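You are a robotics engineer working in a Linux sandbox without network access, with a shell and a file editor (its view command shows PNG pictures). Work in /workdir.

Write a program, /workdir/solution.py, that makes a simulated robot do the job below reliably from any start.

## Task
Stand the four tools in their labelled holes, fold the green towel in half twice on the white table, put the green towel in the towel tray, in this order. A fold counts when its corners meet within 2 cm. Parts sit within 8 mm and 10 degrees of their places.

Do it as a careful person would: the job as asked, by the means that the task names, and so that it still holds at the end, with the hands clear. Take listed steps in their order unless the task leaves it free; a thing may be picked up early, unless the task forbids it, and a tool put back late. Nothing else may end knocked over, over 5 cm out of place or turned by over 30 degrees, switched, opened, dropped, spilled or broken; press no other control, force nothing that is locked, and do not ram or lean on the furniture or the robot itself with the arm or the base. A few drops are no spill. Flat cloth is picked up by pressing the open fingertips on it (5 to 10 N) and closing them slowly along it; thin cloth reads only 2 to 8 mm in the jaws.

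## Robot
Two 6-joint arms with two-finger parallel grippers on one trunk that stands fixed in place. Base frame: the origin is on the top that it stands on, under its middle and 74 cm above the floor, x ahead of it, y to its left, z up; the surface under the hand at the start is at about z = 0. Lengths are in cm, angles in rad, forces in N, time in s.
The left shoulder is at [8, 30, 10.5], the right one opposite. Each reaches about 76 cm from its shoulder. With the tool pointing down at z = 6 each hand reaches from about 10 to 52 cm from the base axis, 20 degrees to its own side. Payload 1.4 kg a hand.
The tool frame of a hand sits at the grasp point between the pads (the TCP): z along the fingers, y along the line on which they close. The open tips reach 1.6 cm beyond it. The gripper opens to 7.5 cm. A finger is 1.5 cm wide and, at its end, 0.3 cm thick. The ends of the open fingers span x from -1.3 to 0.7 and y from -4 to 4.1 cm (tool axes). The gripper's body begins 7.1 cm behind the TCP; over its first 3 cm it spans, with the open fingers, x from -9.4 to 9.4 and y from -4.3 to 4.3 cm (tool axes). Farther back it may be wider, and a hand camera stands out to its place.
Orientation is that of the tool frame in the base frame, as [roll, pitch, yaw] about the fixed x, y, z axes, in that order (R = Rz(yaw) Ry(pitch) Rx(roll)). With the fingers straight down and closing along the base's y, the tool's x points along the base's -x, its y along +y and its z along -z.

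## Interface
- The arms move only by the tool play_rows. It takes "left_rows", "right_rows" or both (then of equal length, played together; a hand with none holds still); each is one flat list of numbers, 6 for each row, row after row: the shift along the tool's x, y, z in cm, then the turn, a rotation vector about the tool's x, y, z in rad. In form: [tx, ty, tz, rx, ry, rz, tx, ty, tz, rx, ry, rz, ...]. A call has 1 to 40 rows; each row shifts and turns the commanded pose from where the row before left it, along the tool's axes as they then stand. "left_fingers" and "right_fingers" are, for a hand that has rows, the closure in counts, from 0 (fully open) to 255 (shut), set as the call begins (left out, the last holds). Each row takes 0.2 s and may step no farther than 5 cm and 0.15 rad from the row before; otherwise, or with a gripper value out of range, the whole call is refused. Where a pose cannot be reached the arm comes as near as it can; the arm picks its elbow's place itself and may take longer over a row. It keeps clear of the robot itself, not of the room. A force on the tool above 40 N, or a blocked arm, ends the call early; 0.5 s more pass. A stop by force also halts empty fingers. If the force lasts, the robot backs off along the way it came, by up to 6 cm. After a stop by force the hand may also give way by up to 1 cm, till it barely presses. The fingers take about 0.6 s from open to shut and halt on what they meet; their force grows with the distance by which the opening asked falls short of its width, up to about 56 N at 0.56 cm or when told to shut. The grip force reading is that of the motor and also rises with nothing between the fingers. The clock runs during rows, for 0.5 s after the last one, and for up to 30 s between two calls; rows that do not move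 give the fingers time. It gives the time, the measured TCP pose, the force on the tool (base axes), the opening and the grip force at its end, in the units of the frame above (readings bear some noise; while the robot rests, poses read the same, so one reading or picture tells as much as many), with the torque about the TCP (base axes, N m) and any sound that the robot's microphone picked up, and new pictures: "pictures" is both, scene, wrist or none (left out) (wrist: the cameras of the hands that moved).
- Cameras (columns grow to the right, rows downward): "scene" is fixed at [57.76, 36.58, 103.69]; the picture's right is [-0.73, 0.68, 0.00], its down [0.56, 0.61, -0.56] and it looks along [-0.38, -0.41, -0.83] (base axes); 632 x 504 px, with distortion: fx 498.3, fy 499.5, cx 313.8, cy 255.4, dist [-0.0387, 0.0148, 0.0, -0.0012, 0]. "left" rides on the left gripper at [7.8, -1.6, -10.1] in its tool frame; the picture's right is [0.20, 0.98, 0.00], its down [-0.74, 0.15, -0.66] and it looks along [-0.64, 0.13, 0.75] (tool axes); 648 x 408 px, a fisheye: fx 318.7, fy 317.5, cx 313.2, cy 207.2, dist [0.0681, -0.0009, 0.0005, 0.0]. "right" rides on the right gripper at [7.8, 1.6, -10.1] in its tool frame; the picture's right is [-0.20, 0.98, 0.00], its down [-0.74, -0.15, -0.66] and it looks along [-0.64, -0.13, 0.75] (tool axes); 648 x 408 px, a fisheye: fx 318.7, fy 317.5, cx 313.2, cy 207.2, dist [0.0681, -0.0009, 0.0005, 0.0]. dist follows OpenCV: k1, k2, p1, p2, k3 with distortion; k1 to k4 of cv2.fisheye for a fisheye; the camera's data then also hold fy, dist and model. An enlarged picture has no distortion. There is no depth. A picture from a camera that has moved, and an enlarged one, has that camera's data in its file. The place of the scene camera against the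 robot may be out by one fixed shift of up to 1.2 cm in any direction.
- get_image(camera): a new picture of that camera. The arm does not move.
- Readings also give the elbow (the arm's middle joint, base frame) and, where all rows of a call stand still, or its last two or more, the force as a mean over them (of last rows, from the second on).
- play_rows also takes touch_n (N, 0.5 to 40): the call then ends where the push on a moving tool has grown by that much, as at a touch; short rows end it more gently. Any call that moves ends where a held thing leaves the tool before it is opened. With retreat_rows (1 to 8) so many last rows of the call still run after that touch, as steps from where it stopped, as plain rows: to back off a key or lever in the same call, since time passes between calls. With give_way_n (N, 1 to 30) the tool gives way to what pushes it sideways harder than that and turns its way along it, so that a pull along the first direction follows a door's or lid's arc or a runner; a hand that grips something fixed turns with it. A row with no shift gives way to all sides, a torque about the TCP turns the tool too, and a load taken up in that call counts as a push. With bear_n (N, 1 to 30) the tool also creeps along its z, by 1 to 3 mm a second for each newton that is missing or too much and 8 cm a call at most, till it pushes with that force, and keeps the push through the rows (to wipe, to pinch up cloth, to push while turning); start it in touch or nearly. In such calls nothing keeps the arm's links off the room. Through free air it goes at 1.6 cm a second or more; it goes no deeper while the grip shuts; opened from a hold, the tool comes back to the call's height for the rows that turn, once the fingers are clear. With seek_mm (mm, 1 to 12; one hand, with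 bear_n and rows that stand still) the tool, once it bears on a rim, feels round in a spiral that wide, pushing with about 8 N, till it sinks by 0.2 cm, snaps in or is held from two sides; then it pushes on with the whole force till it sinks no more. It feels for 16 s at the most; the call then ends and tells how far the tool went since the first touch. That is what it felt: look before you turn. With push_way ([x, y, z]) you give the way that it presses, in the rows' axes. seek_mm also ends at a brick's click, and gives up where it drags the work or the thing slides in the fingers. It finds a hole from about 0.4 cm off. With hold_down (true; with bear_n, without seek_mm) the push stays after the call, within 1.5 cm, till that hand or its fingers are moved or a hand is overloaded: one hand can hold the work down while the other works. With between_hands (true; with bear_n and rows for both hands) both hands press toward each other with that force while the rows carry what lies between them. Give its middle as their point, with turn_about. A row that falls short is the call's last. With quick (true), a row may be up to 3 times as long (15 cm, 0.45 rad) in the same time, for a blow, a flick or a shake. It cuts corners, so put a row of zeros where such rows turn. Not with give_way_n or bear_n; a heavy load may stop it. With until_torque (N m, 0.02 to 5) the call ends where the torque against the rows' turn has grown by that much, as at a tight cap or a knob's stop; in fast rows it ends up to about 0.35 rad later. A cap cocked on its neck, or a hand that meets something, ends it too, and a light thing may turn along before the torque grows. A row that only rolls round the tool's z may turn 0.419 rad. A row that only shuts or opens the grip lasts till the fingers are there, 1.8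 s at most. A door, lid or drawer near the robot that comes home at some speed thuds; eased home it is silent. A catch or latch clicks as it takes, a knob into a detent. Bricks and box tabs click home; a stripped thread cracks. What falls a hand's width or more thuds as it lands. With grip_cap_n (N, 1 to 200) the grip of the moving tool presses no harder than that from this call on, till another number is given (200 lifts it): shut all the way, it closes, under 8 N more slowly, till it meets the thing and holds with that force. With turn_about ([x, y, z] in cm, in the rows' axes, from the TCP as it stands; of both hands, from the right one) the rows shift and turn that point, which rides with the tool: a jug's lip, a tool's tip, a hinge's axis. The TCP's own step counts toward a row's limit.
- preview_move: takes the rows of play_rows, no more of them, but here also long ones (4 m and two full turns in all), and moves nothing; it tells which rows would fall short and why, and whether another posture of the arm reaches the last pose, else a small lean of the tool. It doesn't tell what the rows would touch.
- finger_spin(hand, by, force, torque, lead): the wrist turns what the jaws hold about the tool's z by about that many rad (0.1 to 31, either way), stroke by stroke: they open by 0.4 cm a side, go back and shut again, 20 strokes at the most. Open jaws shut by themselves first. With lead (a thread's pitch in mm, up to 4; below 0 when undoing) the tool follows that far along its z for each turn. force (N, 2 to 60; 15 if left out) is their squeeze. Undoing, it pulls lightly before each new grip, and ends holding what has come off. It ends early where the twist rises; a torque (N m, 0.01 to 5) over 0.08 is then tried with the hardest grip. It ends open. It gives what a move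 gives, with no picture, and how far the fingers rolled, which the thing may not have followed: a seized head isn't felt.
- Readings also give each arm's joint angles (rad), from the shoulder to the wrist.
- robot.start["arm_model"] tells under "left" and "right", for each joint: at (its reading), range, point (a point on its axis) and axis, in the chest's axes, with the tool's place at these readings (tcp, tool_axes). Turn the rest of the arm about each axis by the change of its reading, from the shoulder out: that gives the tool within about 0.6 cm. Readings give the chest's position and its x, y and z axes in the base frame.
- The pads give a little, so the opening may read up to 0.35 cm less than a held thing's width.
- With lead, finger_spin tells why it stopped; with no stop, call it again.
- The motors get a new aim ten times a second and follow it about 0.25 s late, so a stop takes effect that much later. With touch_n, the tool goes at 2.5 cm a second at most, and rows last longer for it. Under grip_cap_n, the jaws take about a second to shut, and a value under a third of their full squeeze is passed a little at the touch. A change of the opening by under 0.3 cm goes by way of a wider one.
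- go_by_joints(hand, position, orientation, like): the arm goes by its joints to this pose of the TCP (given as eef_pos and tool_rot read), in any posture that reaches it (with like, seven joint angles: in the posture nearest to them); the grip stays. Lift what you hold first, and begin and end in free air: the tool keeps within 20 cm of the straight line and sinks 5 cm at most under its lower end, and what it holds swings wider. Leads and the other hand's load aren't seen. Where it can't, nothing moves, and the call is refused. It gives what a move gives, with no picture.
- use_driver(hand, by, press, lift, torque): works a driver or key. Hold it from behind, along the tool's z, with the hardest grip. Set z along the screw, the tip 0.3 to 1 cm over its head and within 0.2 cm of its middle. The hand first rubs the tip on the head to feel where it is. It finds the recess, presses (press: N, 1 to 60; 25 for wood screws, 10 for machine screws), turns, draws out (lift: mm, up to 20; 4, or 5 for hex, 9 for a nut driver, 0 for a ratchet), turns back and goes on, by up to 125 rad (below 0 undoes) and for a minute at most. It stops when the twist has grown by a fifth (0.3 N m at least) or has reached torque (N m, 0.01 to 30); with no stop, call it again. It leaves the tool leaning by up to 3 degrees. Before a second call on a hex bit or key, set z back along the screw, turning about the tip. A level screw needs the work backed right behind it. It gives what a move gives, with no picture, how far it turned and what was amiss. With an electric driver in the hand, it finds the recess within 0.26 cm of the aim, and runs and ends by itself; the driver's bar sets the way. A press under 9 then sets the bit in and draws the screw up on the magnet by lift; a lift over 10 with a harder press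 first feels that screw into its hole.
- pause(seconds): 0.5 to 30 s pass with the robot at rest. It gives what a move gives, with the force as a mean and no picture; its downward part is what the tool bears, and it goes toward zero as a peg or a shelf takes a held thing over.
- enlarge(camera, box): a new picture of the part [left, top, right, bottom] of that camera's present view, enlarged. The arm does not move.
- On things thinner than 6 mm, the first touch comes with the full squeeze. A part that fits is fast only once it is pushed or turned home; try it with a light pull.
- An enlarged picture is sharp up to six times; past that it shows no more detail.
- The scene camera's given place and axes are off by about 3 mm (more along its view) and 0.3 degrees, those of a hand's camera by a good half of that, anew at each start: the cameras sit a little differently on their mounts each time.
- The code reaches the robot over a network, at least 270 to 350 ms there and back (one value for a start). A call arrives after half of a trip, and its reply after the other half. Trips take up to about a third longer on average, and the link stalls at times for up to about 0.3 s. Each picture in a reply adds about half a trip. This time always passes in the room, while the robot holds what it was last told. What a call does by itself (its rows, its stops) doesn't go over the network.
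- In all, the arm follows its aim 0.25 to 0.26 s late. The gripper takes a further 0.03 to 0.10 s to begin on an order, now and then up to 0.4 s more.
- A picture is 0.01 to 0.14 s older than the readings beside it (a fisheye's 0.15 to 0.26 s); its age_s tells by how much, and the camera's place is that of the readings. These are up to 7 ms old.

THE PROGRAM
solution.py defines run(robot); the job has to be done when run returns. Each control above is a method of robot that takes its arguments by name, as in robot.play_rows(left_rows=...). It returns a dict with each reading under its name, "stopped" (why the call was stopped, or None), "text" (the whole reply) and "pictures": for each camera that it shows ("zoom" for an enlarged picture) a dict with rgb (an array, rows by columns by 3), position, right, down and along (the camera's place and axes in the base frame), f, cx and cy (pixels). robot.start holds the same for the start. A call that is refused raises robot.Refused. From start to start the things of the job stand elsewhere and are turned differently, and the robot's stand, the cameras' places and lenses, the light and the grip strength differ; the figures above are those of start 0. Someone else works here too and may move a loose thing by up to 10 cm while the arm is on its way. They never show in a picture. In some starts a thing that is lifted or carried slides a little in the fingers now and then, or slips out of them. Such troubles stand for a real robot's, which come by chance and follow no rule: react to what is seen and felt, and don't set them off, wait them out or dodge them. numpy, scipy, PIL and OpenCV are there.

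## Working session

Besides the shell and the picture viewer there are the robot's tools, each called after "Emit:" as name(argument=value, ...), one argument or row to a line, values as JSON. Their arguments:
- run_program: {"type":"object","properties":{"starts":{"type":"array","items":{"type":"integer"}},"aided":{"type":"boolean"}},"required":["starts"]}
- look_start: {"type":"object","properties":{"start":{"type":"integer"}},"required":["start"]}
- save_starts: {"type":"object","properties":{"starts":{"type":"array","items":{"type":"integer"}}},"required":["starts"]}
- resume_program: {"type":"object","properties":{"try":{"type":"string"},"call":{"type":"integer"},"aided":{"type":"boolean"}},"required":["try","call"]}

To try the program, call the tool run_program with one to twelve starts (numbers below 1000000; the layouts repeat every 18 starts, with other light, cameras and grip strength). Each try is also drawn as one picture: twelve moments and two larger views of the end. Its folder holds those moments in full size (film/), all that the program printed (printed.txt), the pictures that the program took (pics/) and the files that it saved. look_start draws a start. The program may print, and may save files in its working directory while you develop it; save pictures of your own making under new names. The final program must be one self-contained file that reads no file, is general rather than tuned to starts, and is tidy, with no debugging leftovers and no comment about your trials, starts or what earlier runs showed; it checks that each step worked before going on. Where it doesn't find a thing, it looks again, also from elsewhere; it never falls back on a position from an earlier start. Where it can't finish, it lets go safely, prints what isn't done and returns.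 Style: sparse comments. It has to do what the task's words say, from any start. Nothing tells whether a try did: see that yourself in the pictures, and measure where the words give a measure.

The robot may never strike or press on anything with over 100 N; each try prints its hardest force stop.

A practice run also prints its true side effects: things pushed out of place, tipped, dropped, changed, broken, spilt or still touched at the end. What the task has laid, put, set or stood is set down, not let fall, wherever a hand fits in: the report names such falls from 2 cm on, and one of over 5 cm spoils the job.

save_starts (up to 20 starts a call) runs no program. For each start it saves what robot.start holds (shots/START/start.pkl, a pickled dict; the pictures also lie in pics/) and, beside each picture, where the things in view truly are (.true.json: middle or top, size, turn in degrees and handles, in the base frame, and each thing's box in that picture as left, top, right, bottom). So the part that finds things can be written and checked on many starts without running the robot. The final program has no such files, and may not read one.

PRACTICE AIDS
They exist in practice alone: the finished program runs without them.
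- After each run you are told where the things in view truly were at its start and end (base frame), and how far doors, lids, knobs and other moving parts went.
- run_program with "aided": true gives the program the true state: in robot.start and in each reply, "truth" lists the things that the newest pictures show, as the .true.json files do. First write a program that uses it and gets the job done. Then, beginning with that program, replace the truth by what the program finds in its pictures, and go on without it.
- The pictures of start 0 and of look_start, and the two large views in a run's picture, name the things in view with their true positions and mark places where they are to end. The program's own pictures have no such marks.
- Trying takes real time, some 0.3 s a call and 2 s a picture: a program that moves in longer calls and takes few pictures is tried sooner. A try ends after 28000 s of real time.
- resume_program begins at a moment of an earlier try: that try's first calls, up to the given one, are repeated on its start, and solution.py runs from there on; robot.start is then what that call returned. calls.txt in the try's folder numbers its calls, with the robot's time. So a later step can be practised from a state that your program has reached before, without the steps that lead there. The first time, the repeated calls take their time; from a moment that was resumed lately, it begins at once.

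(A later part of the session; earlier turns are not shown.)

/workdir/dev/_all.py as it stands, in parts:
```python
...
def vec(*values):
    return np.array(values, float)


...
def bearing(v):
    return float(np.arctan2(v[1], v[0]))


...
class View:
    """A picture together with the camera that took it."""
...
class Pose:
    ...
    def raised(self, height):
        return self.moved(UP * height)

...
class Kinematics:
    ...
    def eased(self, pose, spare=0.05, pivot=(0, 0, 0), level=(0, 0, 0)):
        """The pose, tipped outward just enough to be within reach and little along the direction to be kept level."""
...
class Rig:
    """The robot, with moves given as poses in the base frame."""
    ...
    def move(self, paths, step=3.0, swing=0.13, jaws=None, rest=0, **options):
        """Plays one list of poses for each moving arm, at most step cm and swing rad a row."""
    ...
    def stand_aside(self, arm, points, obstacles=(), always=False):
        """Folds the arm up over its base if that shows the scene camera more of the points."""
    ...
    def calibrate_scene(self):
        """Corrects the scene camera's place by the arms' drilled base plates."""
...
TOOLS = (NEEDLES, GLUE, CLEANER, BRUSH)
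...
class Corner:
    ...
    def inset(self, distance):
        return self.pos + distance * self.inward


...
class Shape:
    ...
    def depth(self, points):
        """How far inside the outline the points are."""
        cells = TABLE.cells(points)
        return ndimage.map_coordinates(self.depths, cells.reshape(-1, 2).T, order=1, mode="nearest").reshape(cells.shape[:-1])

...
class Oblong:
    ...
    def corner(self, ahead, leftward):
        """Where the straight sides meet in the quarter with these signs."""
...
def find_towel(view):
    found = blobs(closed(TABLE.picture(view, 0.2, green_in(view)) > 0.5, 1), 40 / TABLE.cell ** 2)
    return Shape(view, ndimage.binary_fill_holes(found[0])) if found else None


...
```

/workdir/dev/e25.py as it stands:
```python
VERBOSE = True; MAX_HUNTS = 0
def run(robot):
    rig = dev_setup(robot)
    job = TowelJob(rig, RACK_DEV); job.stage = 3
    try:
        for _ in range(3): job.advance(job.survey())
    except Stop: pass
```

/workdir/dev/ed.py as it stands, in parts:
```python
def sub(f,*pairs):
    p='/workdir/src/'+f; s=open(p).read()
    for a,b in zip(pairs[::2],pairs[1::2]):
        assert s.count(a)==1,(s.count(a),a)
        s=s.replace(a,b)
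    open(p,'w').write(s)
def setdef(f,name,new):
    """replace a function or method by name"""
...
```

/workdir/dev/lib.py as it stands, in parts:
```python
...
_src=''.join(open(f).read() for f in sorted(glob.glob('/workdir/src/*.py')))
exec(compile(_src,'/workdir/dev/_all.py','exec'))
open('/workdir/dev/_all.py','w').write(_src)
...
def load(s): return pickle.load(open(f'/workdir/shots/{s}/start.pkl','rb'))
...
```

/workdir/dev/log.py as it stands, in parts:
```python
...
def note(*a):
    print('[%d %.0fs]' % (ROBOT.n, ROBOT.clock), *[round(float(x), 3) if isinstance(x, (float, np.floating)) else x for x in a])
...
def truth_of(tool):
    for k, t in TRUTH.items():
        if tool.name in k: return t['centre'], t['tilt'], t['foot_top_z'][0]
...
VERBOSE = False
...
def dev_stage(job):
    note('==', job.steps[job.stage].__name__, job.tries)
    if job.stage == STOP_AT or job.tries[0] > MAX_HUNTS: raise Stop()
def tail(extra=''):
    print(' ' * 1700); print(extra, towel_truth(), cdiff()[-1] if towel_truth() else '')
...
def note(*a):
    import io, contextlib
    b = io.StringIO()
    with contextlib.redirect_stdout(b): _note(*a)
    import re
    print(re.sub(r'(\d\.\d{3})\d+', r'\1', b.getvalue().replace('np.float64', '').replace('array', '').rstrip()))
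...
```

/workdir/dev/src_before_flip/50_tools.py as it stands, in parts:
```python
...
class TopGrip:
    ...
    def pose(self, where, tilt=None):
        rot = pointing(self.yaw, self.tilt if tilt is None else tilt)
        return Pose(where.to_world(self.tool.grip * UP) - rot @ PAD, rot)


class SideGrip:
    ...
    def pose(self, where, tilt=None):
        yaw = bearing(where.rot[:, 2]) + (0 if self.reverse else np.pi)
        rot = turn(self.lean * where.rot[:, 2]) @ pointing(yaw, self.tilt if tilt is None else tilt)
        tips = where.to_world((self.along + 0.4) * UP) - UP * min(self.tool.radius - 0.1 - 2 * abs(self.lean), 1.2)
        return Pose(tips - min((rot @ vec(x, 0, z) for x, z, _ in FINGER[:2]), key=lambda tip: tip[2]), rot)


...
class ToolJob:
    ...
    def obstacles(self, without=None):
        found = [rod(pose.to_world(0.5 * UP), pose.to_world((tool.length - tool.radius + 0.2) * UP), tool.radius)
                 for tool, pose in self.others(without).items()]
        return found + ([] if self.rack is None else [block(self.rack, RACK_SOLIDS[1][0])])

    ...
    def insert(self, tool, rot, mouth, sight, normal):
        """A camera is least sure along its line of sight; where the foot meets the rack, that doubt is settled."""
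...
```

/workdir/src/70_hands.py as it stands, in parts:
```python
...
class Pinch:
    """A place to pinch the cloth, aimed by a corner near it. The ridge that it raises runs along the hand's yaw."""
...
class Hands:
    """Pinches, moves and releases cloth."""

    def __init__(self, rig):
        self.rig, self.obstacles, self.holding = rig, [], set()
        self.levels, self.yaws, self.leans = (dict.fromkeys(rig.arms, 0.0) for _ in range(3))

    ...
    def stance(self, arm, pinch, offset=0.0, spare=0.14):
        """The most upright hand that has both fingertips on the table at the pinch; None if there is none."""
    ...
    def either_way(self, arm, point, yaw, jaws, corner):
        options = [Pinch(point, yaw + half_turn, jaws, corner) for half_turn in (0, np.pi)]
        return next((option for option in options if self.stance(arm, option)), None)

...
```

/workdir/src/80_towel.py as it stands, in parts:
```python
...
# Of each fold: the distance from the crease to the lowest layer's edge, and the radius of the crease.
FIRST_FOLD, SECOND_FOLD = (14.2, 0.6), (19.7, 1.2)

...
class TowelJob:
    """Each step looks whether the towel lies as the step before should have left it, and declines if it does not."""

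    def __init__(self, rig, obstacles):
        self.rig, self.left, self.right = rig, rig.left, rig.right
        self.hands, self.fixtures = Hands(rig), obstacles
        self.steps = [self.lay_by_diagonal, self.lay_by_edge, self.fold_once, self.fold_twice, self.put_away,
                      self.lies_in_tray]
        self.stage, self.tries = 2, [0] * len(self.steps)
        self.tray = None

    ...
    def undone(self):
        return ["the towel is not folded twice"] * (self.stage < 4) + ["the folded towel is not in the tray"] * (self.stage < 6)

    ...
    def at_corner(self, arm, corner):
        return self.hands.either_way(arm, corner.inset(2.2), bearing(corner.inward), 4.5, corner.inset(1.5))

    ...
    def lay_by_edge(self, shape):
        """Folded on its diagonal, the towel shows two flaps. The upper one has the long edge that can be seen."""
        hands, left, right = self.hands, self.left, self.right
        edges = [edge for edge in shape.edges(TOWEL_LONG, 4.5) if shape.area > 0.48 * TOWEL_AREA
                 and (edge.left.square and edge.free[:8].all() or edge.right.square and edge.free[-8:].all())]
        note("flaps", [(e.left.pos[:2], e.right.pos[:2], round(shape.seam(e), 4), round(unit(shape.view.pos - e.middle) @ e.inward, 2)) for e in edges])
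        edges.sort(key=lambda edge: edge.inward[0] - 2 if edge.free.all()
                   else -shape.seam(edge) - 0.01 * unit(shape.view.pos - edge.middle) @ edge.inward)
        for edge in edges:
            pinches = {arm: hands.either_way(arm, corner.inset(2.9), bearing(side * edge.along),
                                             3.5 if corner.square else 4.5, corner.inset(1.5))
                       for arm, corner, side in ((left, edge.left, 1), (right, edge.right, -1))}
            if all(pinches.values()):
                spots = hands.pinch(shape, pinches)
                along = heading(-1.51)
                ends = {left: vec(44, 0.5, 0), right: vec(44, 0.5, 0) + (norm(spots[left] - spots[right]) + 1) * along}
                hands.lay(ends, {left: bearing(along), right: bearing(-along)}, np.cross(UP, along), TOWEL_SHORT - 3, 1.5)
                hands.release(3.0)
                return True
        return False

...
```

```bash
cd /workdir && cat src/50_tools.py src/55_tray.py
```

```text
PAD = vec(-0.3, 0, 0)
TOOL_GRIP_N = 45
HOLE_SEARCH = [(0, 0), (0, 0), (-0.35, 0), (0.35, 0), (0, 0.3), (0, -0.3), (-0.7, 0), (0.7, 0),
               (-0.4, 0.35), (0.4, -0.35), (0.4, 0.35), (-0.4, -0.35), (-1.05, 0), (1.05, 0)]


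def aligning(a, b):
    """The least rotation that takes direction a to direction b."""
    axis = np.cross(a, b)
    return turn(unit(axis) * np.arctan2(norm(axis), a @ b))


def tool_in_hand(pose, hand):
    return Pose(hand.to_local(pose.pos), hand.rot.T @ pose.rot)


def hand_holding(pose, held):
    rot = pose.rot @ held.rot.T
    return Pose(pose.pos - rot @ held.pos, rot)


def load_of(tool, held):
    heights = np.linspace(tool.radius, tool.length - tool.radius, 7)
    return held.to_world(heights[:, None] * UP), np.full(len(heights), tool.radius)


def upright_at(point):
    return [Pose(point, turn(UP * yaw)) for yaw in np.radians(np.arange(0, 360, 10))]


class TopGrip:
    """Takes a standing tool from above."""

    def __init__(self, tool, yaw, tilt, cost):
        self.tool, self.yaw, self.tilt, self.cost = tool, yaw, tilt, cost
        self.jaws, self.rise = 2 * tool.radius + 2.4, tool.length - tool.grip + 3.2

    def pose(self, where, tilt=None):
        rot = pointing(self.yaw, self.tilt if tilt is None else tilt)
        return Pose(where.to_world(self.tool.grip * UP) - rot @ PAD, rot)


class SideGrip:
    """Takes a lying tool, the fingers slanting toward its foot (or its head if reversed), tips just off the table."""

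    def __init__(self, tool, along, tilt, cost, lean=0.0, reverse=False):
        self.tool, self.along, self.tilt, self.cost, self.lean, self.reverse = tool, along, tilt, cost, lean, reverse
        self.jaws, self.rise = 2 * tool.radius + 2.2, tool.radius + 3.8

    def pose(self, where, tilt=None):
        yaw = bearing(where.rot[:, 2]) + (0 if self.reverse else np.pi)
        rot = turn(self.lean * where.rot[:, 2]) @ pointing(yaw, self.tilt if tilt is None else tilt)
        tips = where.to_world((self.along + 0.4) * UP) - UP * min(self.tool.radius - 0.1 - 2 * abs(self.lean), 1.2)
        return Pose(tips - min((rot @ vec(x, 0, z) for x, z, _ in FINGER[:2]), key=lambda tip: tip[2]), rot)


class Transfer:
    """A way to move a tool: the grip, the hand's pose at the far end and the least room at either end."""

    def __init__(self, grip=None, goal=None, room=-9.0, score=-99.0):
        self.grip, self.goal, self.room, self.score = grip, goal, room, score


def best_of(transfers):
    return max(transfers, key=lambda transfer: transfer.score, default=Transfer())


class ToolJob:
    def __init__(self, rig, heap=()):
        self.rig, self.arm, self.heap = rig, rig.right, list(heap)
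        self.rack, self.loose, self.placed, self.held = None, {}, {}, None
        self.handled, self.failures = [], dict.fromkeys(TOOLS, 0)

    def others(self, tool=None):
        return {other: pose for other, pose in {**self.loose, **self.placed}.items() if other is not tool}

    def obstacles(self, without=None):
        found = [rod(pose.to_world(0.5 * UP), pose.to_world((tool.length - tool.radius + 0.2) * UP), tool.radius)
                 for tool, pose in self.others(without).items()]
        return found + ([] if self.rack is None else [block(self.rack, RACK_SOLIDS[1][0])])

    def space(self, opening, without=None, held=None):
        return Space(self.arm, self.obstacles(without) + self.heap, opening, held and load_of(without, held))

    def mouth(self, tool):
        return self.rack.to_world(HOLES[tool.hole])

    def views(self):
        """Pictures of the table with the doubt in their camera's place, the handiest first."""
        for middle, half in (((29, -41), (20, 21)), ((28, 5), (22, 28)), ((0, -45), (16, 18))):
            spots = Map(np.subtract(middle, half), np.add(middle, half), 5.0).points(2)
            self.rig.stand_aside(self.arm, spots, self.obstacles() + self.heap)
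            yield self.rig.zoom(box_corners(at(middle, 5), at(half, 5))), 0.0
        for yaw, reach in ((-0.6, 22), (-1.1, 18), (0.1, 24), (0.9, 24), (-0.4, 33), (-1.7, 18)):
            lookout = Pose(self.arm.base + reach * heading(yaw) + 22 * UP, pointing(yaw, 0.4))
            self.rig.travel(self.space(FULL_OPENING), lookout, jaws=FULL_OPENING, rest=1)
            yield self.rig.hand_view(self.arm), 0.5

    def survey(self):
        """Finds the rack and every tool that is not yet in its hole."""
        self.loose = {}
        for view, doubt in self.views():
            for tool in [tool for tool in (CLEANER, GLUE, NEEDLES, BRUSH) if tool not in self.others()]:
                seat = self.rack and Pose(self.mouth(tool) - HOLE_DEPTH * UP, np.eye(3))
                if seat and tool in self.handled and stands_in_hole(view, tool, seat, self.others()):
                    self.placed[tool] = seat
                elif (pose := find_tool(view, tool, self.others(), doubt, self.rack)) is not None:
                    self.loose[tool] = pose
            self.rack = self.rack or find_rack(view, self.others(), doubt)
            if self.rack is not None and len(self.others()) == len(TOOLS):
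                break
        note("survey", {t.name: (p.to_world([0, 0, t.length / 2]), round(np.degrees(bearing(p.rot[:, 2])) + 90)) for t, p in self.loose.items()}, [t.name for t in self.placed])
        if self.rack is None:
            raise Failed("the rack is not to be seen")

    def room_to_pick(self, grip):
        grasp = grip.pose(self.loose[grip.tool])
        if min(self.arm.margin(grasp), self.arm.margin(grasp.raised(grip.rise))) < 0.04:
            return -9.0
        space = self.space(grip.jaws, grip.tool)
        return min(space.room(grasp.raised(height)) for height in (0, 2, grip.rise))

    def best_goal(self, tool, held, places, roll=0.0):
        """The best hand pose that brings the held tool to one of the places."""
        space, options = self.space(2 * tool.radius + 1.6, tool), []
        for place in places:
            goal = hand_holding(place, held)
            depth = HOLE_DEPTH if place.pos[2] > HOLE_DEPTH else 0
            spare = min(self.arm.margin(goal.raised(height)) for height in (-depth, 1))
            if spare > 0.03:
                room = min(space.room(goal.raised(height)) for height in (0.2 - depth, -depth / 3, 1.5))
                score = min(room, 1.5) + 3 * min(spare, 0.12) - 0.2 * abs(self.arm.inverse(goal)[5] - roll)
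                if not is_standing(place):
                    score -= abs(wrap(bearing(-place.rot[:, 2]) - bearing(goal.pos - self.arm.base)))
                options.append(Transfer(None, goal, room, score))
        return best_of(options)

    def plan(self, groups, places):
        """The best transfer by the roomiest grip of any of the groups."""
        options = []
        for grips in groups:
            room, grip = max(((min(self.room_to_pick(grip), 1.6), grip) for grip in grips),
                             key=lambda option: option[0] - option[1].cost)
            if room > 0:
                where = self.loose[grip.tool]
                grasp = grip.pose(where)
                end = self.best_goal(grip.tool, tool_in_hand(where, grasp), places, self.arm.inverse(grasp)[5])
                options.append(Transfer(grip, end.goal, min(room, end.room), room - grip.cost + end.score))
        return best_of(options)

    def free_spots(self, tool):
        spots = [vec(x, y, 0) for x in range(28, 41, 4) for y in range(-48, -23, 4)]
        gaps = self.obstacles(tool) + self.heap
        return sorted(spots, key=lambda spot: 0.1 * norm(spot - [34, -38, 0]) - min(12, *(g(spot) for g in gaps)))[:2]

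    def standing_places(self, tool):
        return [place for spot in self.free_spots(tool) for place in upright_at(spot)]

    def lying_places(self, tool):
        spot = self.free_spots(tool)[0] + tool.radius * UP
        inward = bearing(self.arm.base - spot) + np.linspace(-1.5, 1.5, 11)
        return [lying(spot - tool.length / 2 * heading(direction), direction) for direction in inward]

    def plan_upright(self, tool):
        """Into its hole, or first onto the table for a fallen tool that can stand there."""
        where = self.loose[tool]
        if is_standing(where):
            outward = bearing(where.pos - self.arm.base)
            groups = [[TopGrip(tool, outward + off, tilt, 0.4 * abs(off) + 1.5 * tilt)
                       for off in np.radians(np.arange(-90, 91, 15))] for tilt in (0, 0.15, 0.3, 0.45)]
        else:
            spots = (4.8, 5.5) if tool is BRUSH else (tool.grip - 0.7,)
            groups = [[SideGrip(tool, along, tilt, 0.7 - tilt)] for tilt in (0.68, 0.6, 0.52, 0.4) for along in spots]
        direct = is_standing(where) or tool is BRUSH
        return self.plan(groups, upright_at(self.mouth(tool)) if direct else self.standing_places(tool))

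    def plan_clearing(self, tool):
        """To a spot where the hand has room to take the lying tool at a slant."""
        ways = list(product((0.45, 0.3, 0.6, 0.15), (0, 0.25, -0.2, 0.5), (0, 0.14, -0.14)))
        groups = [[SideGrip(tool, tool.length * part, tilt, abs(tilt) + abs(part - 0.45) + 2 * abs(lean), lean, reverse)
                   for part, tilt, lean in ways] for reverse in (False, True)]
        return self.plan(groups, self.lying_places(tool))

    def sight_hole(self, tool, entry):
        """Where the hole is by this posture's own readings, which err alike each time."""
        above, jaws = self.arm.eased(entry.raised(1.0), 0.02), 2 * tool.radius + 2.2
        self.rig.travel(self.space(max(jaws, self.arm.opening)), above, jaws=jaws)
        self.rig.settle({self.arm: above}, 0.5)
        view = self.rig.hand_view(self.arm)
        cue, spread = rack_cue(view, self.others()), [0.8, 0.8, 0.5, 0.03, 0.03, 0.05]
        rack = fit_pose([cue], self.rack, spread, (14, 8, 4, 2))
        found = {other.hole: find_hole(view, rack, other.hole, 0.7) for other in TOOLS if other not in self.placed}
        holes = [hole for hole, (centre, contrast) in found.items()
                 if contrast > 0.35 and view.shows(view.project(centre), 22)]
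        if holes:
            marks = Landmarks(view, HOLES[holes], view.project([found[hole][0] for hole in holes]))
            rack = fit_pose([cue, marks], self.rack, spread, (3,), start=rack)
        mouth, contrast = find_hole(view, rack, tool.hole)
        note("hole", tool.name, holes, mouth - self.mouth(tool), mouth - rack.to_world(HOLES[tool.hole]), np.degrees(rack.rot[:2, 2]), contrast, np.round(cue.agreement(rack), 2))
        if contrast < 0.2:
            raise Failed(f"the hole for the {tool.name} is not to be seen")
        return mouth, unit(mouth - view.pos), unit(UP + rack.rot[:, 2])

    def pick(self, grip):
        rig, arm, tool = self.rig, self.arm, grip.tool
        where = self.loose[tool]
        lookouts = [arm.eased(grip.pose(where, tilt).raised(grip.rise), 0.02) for tilt in (0.25, grip.tilt)]
        space = self.space(max(arm.opening, grip.jaws))
        steeper = grip.tilt > 0.35 and lookouts[0] is not None and space.room(lookouts[0]) > 1.5
        rig.travel(space, lookouts[0 if steeper else 1], jaws=grip.jaws, rest=1)
        seen = find_tool(rig.hand_view(arm), tool, self.others(tool), 0.5, self.rack)
        note("seen", tool.name, seen and (seen.to_world(tool.grip * UP) - where.to_world(tool.grip * UP), np.degrees(seen.rot[:, 2] - where.rot[:, 2])))
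        if seen is None or norm(seen.pos - where.pos) > 2.5 or seen.rot[:, 2] @ where.rot[:, 2] < 0.95:
            raise Failed(f"the {tool.name} is no longer where it was")
        grasp = grip.pose(seen)
        if is_standing(where):
            rig.go(arm, grasp.raised(grip.rise - 0.5), grasp.raised(1.0), step=1.2, touch_n=12)
            rig.settle({arm: grasp}, 0.12)
        else:
            rig.go(arm, grasp.raised(grip.rise - 1.5), grasp.raised(1.0), step=1.2)
            rig.settle({arm: grasp.raised(1.0)}, 0.15)
            if rig.go(arm, grasp.raised(-2.0 if tool.radius < 1.2 else 0), step=0.2, touch_n=4)["stopped"]:
                note("table at", arm.pose.pos - grasp.pos, arm.force)
                seen = seen.raised(arm.pose.pos[2] - grasp.pos[2])
        self.handled.append(tool)
        rig.go(arm, arm.pose, jaws=0, grip_cap_n=TOOL_GRIP_N, rest=6)
        note("gripped", arm.opening, arm.pose.pos - grasp.pos, arm.force)
        self.check_hold(tool)
        self.held = tool_in_hand(seen, arm.pose)
        del self.loose[tool]
        rig.go(arm, arm.pose.raised(3), step=1.0)

    def holds(self, tool):
        return abs(self.arm.opening + 0.1 - 2 * tool.radius) < 0.55

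    def check_hold(self, tool):
        if not self.holds(tool):
            raise Failed(f"the {tool.name} is not in the fingers")

    def sight_held(self, tool):
        """Looks at how the tool sits in the fingers, which centre it between them."""
        self.check_hold(tool)
        view, hand, held = self.rig.hand_view(self.arm), self.arm.pose, self.held
        slanted = held.rot[2, 2] > -0.8
        pinch = held.to_local(vec(0, 0, 1) if slanted else PAD)[2]
        pivot = held.to_world(pinch * UP)
        guess = held.turned(aligning(held.rot[:, 2], unit(held.rot[:, 2] * [1, 0, 1])), pivot).moved([0, -pivot[1], 0])
        view.pos, view.rot = guess.to_local(hand.to_local(view.pos)), guess.rot.T @ hand.rot.T @ view.rot
        cue = tool_cue(view, tool, np.zeros(3), {})
        spread = [0, 0.15, 0.2, 0, 0.03, 0.05] if slanted else [0.2, 0.2, 0.2, 0.015, 0.015, 0]
        seen = fit_tool(cue, Pose(np.zeros(3), np.eye(3)), pinch, spread, (10, 5, 2.5, 1.5))
        note("held", guess.pos, seen.pos, np.degrees(seen.rot[:2, 2]), np.round(cue.agreement(seen), 2))
        self.held = Pose(guess.to_world(seen.pos), guess.rot @ seen.rot) if cue.agreement(seen)[0] > 0.6 else guess

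    def carry(self, tool, goal):
        self.check_hold(tool)
        self.rig.travel(self.space(self.arm.opening, tool, self.held), self.arm.eased(goal, 0.02), step=2.5, rest=1)

    def plumb(self, rot, foot, normal=UP):
        """The hand's pose, turned about as rot, with the held tool upright and its foot at this point."""
        rot = aligning(rot @ self.held.rot[:, 2], normal) @ rot
        return Pose(foot - rot @ self.held.pos, rot)

    def insert(self, tool, rot, mouth, sight, normal):
        """A camera is least sure along its line of sight; where the foot meets the rack, that doubt is settled."""
        rig, arm = self.rig, self.arm
        self.carry(tool, self.plumb(rot, mouth + 2.2 * UP))
        across = unit(rot[:, 1] * [1, 1, 0])
        for attempt, (ahead, aside) in enumerate(HOLE_SEARCH):
            if attempt % 6 < 2:
                self.sight_held(tool)
            entry = self.plumb(rot, mouth + ahead * np.cross(across, UP) + aside * across, normal)
            if attempt == 0:
                rig.go(arm, arm.eased(entry.moved(1.5 * normal), 0.01), entry.moved(0.8 * normal), step=0.6, swing=0.05)
            rig.settle({arm: entry.moved(0.8 * normal)})
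            rig.go(arm, arm.pose.moved(-(HOLE_DEPTH + 2.5) * normal), step=0.3, touch_n=8)
            depth = (entry.pos - arm.pose.pos) @ normal
            note("lowered", depth, arm.force, arm.opening, truth_of(tool))
            if attempt == 0 and depth < 1.6:
                mouth = mouth - sight * depth / (sight @ normal)
            elif 0.7 < depth < HOLE_DEPTH - 0.5:
                rig.go(arm, arm.pose, rest=10, bear_n=8, push_way=(-normal @ arm.pose.rot).tolist())
                depth = (entry.pos - arm.pose.pos) @ normal
                note("pushed", depth, arm.pose.pos - entry.pos, arm.force, arm.opening, truth_of(tool))
            self.check_hold(tool)
            if depth > HOLE_DEPTH - 1.0:
                return
            rig.go(arm, arm.eased(arm.pose.moved((max(depth, 0) + 0.9) * normal), 0.01), step=0.6, rest=1)
        raise Failed(f"the {tool.name} does not go into its hole")

    def let_go(self):
        rig, arm = self.rig, self.arm
        self.held = None
        rig.go(arm, arm.pose, jaws=min(arm.opening + 1.6, FULL_OPENING), rest=3)
        away = UP if arm.pose.rot[2, 2] < -0.75 else unit(0.3 * UP - arm.pose.rot[:, 2])
        path = [arm.eased(arm.pose.moved(distance * away), 0.02) for distance in (1.2, 2.4, 3.6)]
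        rig.go(arm, arm.pose, *takewhile(bool, path), step=1.5)

    def set_down(self, tool, goal):
        self.carry(tool, goal.raised(2.0))
        if is_standing(Pose(goal.pos, goal.rot @ self.held.rot)):
            foot = goal.to_world(self.held.pos)
            self.sight_held(tool)
            goal = self.plumb(goal.rot, foot)
            self.rig.go(self.arm, goal.raised(1.5), step=0.6, swing=0.05)
        self.rig.go(self.arm, goal.raised(-1.8), step=0.25, touch_n=4)
        note("set down", self.arm.pose.pos - goal.pos, truth_of(tool))
        self.let_go()

    def free_hand(self, tool):
        """Sets down what is still in the fingers."""
        if self.held is None or not self.holds(tool):
            return self.let_go()
        ends = [] if tool is BRUSH else [self.best_goal(tool, self.held, self.standing_places(tool))]
        if not ends or ends[0].room < 0.3:
            ends.append(self.best_goal(tool, self.held, self.lying_places(tool)))
        if best_of(ends).goal is None:
            raise Failed(f"there is no place to set the {tool.name} down")
        self.set_down(tool, best_of(ends).goal)

    def choose(self):
        """Tools on the rack come first, then standing ones, since they are in the way of the others."""
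        def rank(tool):
            where = self.loose[tool]
            return self.failures[tool] // 2, where.pos[2] < RACK_TOP, not is_standing(where), tool is BRUSH

        plans = {}
        for tool in [tool for tool in TOOLS if tool in self.loose and rank(tool) == min(map(rank, self.loose))]:
            plans[tool] = self.plan_upright(tool)
            if plans[tool].room > 0.9:
                break
        return max(plans.items(), key=lambda item: item[1].room)

    def advance(self, tool, plan):
        standing = is_standing(self.loose[tool])
        note("plan", tool.name, plan.room, plan.grip and {k: round(v, 2) for k, v in vars(plan.grip).items() if k != "tool"}, plan.goal and self.arm.inverse(plan.goal))
        direct = standing or tool is BRUSH
        if not standing and plan.room < 0.9 and self.handled.count(tool) % 3 < 2:
            clearing = self.plan_clearing(tool)
            note("clearing", clearing.room, clearing.grip and {k: round(v, 2) for k, v in vars(clearing.grip).items() if k != "tool"})
            if clearing.room > plan.room:
                plan, direct = clearing, False
        if plan.room < 0.1:
            raise Failed(f"there is no room to move the {tool.name}")
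        if not direct:
            self.pick(plan.grip)
            return self.set_down(tool, plan.goal)
        hole = self.sight_hole(tool, plan.goal)
        self.pick(plan.grip)
        self.insert(tool, plan.goal.rot, *hole)
        seat = Pose(self.arm.pose.to_world(self.held.pos), self.arm.pose.rot @ self.held.rot)
        self.let_go()
        if not stands_in_hole(self.rig.hand_view(self.arm), tool, seat, self.others()):
            self.loose[tool] = seat
            raise Failed(f"the {tool.name} does not seem to stand in its hole")
        self.placed[tool] = Pose(self.mouth(tool) - HOLE_DEPTH * UP, aligning(seat.rot[:, 2], UP) @ seat.rot)

    def run(self):
        for _ in range(20):
            if len(self.placed) < len(TOOLS):
                self.survey()
            if not self.loose or min(self.failures[tool] for tool in self.loose) >= 5:
                break
            tool, plan = self.choose()
            try:
                self.advance(tool, plan)
            except Failed as problem:
                print("Trying again:", problem)
                self.failures[tool] += 1
                self.free_hand(tool)

    def undone(self):
        return [f"the {tool.name} is not in its hole" for tool in TOOLS if tool not in self.placed]


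# Tray frame: on the table under its middle, x along its length.
TRAY_HALF, TRAY_HEIGHT, TRAY_FLOOR = vec(13.0, 10.7), 2.5, 0.4
TRAY = box_corners([0, 0, TRAY_HEIGHT / 2], at(TRAY_HALF, TRAY_HEIGHT / 2))
QUADRANTS = np.array([[1, 1, 0], [-1, 1, 0], [-1, -1, 0], [1, -1, 0]])


def tray_contrast(view, shade, middles, yaw, gap):
    """How much darker it is inside the tray's outline than outside, for each place of its middle."""
    corners = (QUADRANTS * at(TRAY_HALF, 0)) @ turn(UP * yaw).T
    sides = []
    for a, b in zip(corners, np.roll(corners, 1, 0)):
        edge, outward = middles[:, None] + np.linspace(a, b, 14)[2:-2], unit(a + b)
        edge[..., 2] = TRAY_HEIGHT * ((view.pos - edge) @ outward < 0)
        steps = sample(shade, view.project(edge + gap * outward)) - sample(shade, view.project(edge - gap * outward))
        sides.append(np.nan_to_num(np.tanh(steps / 0.8) * view.shows(view.project(edge), 8)).mean(1))
    return np.mean(sides, 0)


def find_tray(view):
    shade = np.log(cv2.GaussianBlur(view.rgb.mean(2).astype(np.float32), (0, 0), 0.7) + 6)
    shade[view.blind | grown(colour_mask(view, "green"), 2)] = np.nan
    middles, yaws = Map(TABLE_LOW + 9, TABLE_HIGH - 6, 1.2).points(), np.arange(0, np.pi, 0.08)
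    for gap in (1.0, 0.5, 0.3):
        scores = np.array([tray_contrast(view, shade, middles, yaw, gap) for yaw in yaws])
        turned, placed = np.unravel_index(np.argmax(scores), scores.shape)
        middle, yaw = middles[placed], yaws[turned]
        middles, yaws = Map(middle - gap, middle + gap, gap / 5).points(), yaw + gap * np.linspace(-0.08, 0.08, 9)
    note("tray", middle, np.degrees(yaw), scores.max())
    return Pose(middle, turn(UP * wrap(yaw, np.pi))) if scores.max() > 0.38 else None
```

View /workdir/start0/pics/000_scene.png

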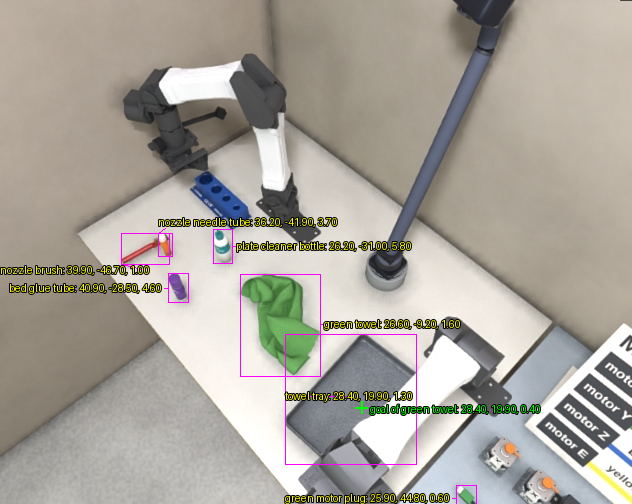

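```bash
cd /workdir && cat > /tmp/p.py <<'EOF'
import sys; sys.path.insert(0,'/workdir/dev')
from ed import *
setdef('70_hands.py','either_way','''
    def feasible(self, arm, point, yaws, jaws, corner):
        """The pinch with the first of the yaws that the arm can take; None if there is none."""
        options = (Pinch(point, yaw, jaws, corner) for yaw in yaws)
        return next((option for option in options if self.stance(arm, option)), None)
''')
sub('80_towel.py',
"return self.hands.either_way(arm, corner.inset(2.2), bearing(corner.inward), 4.5, corner.inset(1.5))",
"return self.hands.feasible(arm, corner.inset(2.2), bearing(corner.inward) + vec(0, np.pi), 4.5, corner.inset(1.5))",
"""hands.either_way(arm, corner.inset(2.9), bearing(side * edge.along),
                                             3.5 if corner.square else 4.5, corner.inset(1.5))""",
"""hands.feasible(arm, corner.inset(2.9), bearing(side * edge.along) + side * np.arange(0, 0.7, 0.1),
                                           3.5 if corner.square else 4.5, corner.inset(1.5))""")
sub('50_tools.py',
"def __init__(self, rig, heap=()):\n        self.rig, self.arm, self.heap = rig, rig.right, list(heap)",
"def __init__(self, rig):\n        self.rig, self.arm = rig, rig.right",
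"self.obstacles(without) + self.heap, opening","self.obstacles(without), opening",
"spots, self.obstacles() + self.heap)","spots, self.obstacles())",
"        gaps = self.obstacles(tool) + self.heap\n",
"        towel = find_towel(self.rig.scene)\n        gaps = self.obstacles(tool) + [lambda spot: -towel.depth(spot)] * bool(towel)\n")
sub('80_towel.py',"""    def __init__(self, rig, obstacles):
        self.rig, self.left, self.right = rig, rig.left, rig.right
        self.hands, self.fixtures = Hands(rig), obstacles""","""    def __init__(self, rig):
        self.rig, self.left, self.right = rig, rig.left, rig.right
        self.hands, self.fixtures = Hands(rig), []""",
"""    def run(self):
        for _ in range(28):""","""    def run(self, fixtures):
        self.fixtures = fixtures
        for _ in range(28):""",
"(14.2, 0.6)","(14.7, 0.6)")
open('/workdir/src/90_run.py','w').write('''
def get_ready(rig):
    rig.move({arm: [arm.eased(arm.pose.raised(height)) for height in (3, 6)] for arm in rig.arms})
    for arm in rig.arms:
        rig.stand_aside(arm, [arm.base + [x, y, 0] for x in (-3, 3) for y in (-9, -6, 6, 9)])
    rig.calibrate_scene()


def run(robot):
    rig = Rig(robot)
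    tools, towel = ToolJob(rig), TowelJob(rig)
    try:
        get_ready(rig)
        tools.run()
        note("TOOLS DONE", tools.undone(), [truth_of(tool) for tool in TOOLS])
        if not tools.undone():
            towel.run(tools.obstacles())
    except (Failed, robot.Refused) as problem:
        print("Giving up:", problem)
    for remark in tools.undone() + towel.undone():
        print("Not done:", remark)
''')
EOF
python3 /tmp/p.py
cat > dev/e26.py <<'EOF'
MAX_HUNTS = 2; VERBOSE = True
_full = run
def run(robot):
    try: _full(robot)
    except Stop: print('STOPPED')
    finally: tail()
EOF
sed -i 's/TowelJob(rig, RACK_DEV); job.stage = 3/TowelJob(rig); job.fixtures = RACK_DEV; job.stage = 3/' dev/e25.py
python3 - <<'EOF'
import sys; sys.path.insert(0,'/workdir/dev')
from lib import *
import time
d=load(0); t=time.time(); s=find_towel(View(d['pictures']['scene'])); print(time.time()-t, s.depth(vec(28,-24,0)), s.depth(vec(40,-24,0)))
EOF
sed -i 's/if job.stage == STOP_AT or job.tries\[0\] > MAX_HUNTS: raise Stop()/if job.stage == STOP_AT or job.tries[0] > MAX_HUNTS or _tm.time() - T0 > MAX_REAL: raise Stop()/' dev/log.py; echo "T0 = _tm.time(); MAX_REAL = 2400" >> dev/log.py
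python3 build.py dev dev/e26.py
```

```text
0.06404280662536621 -3.1613783633145456 -11.132268034275842
```

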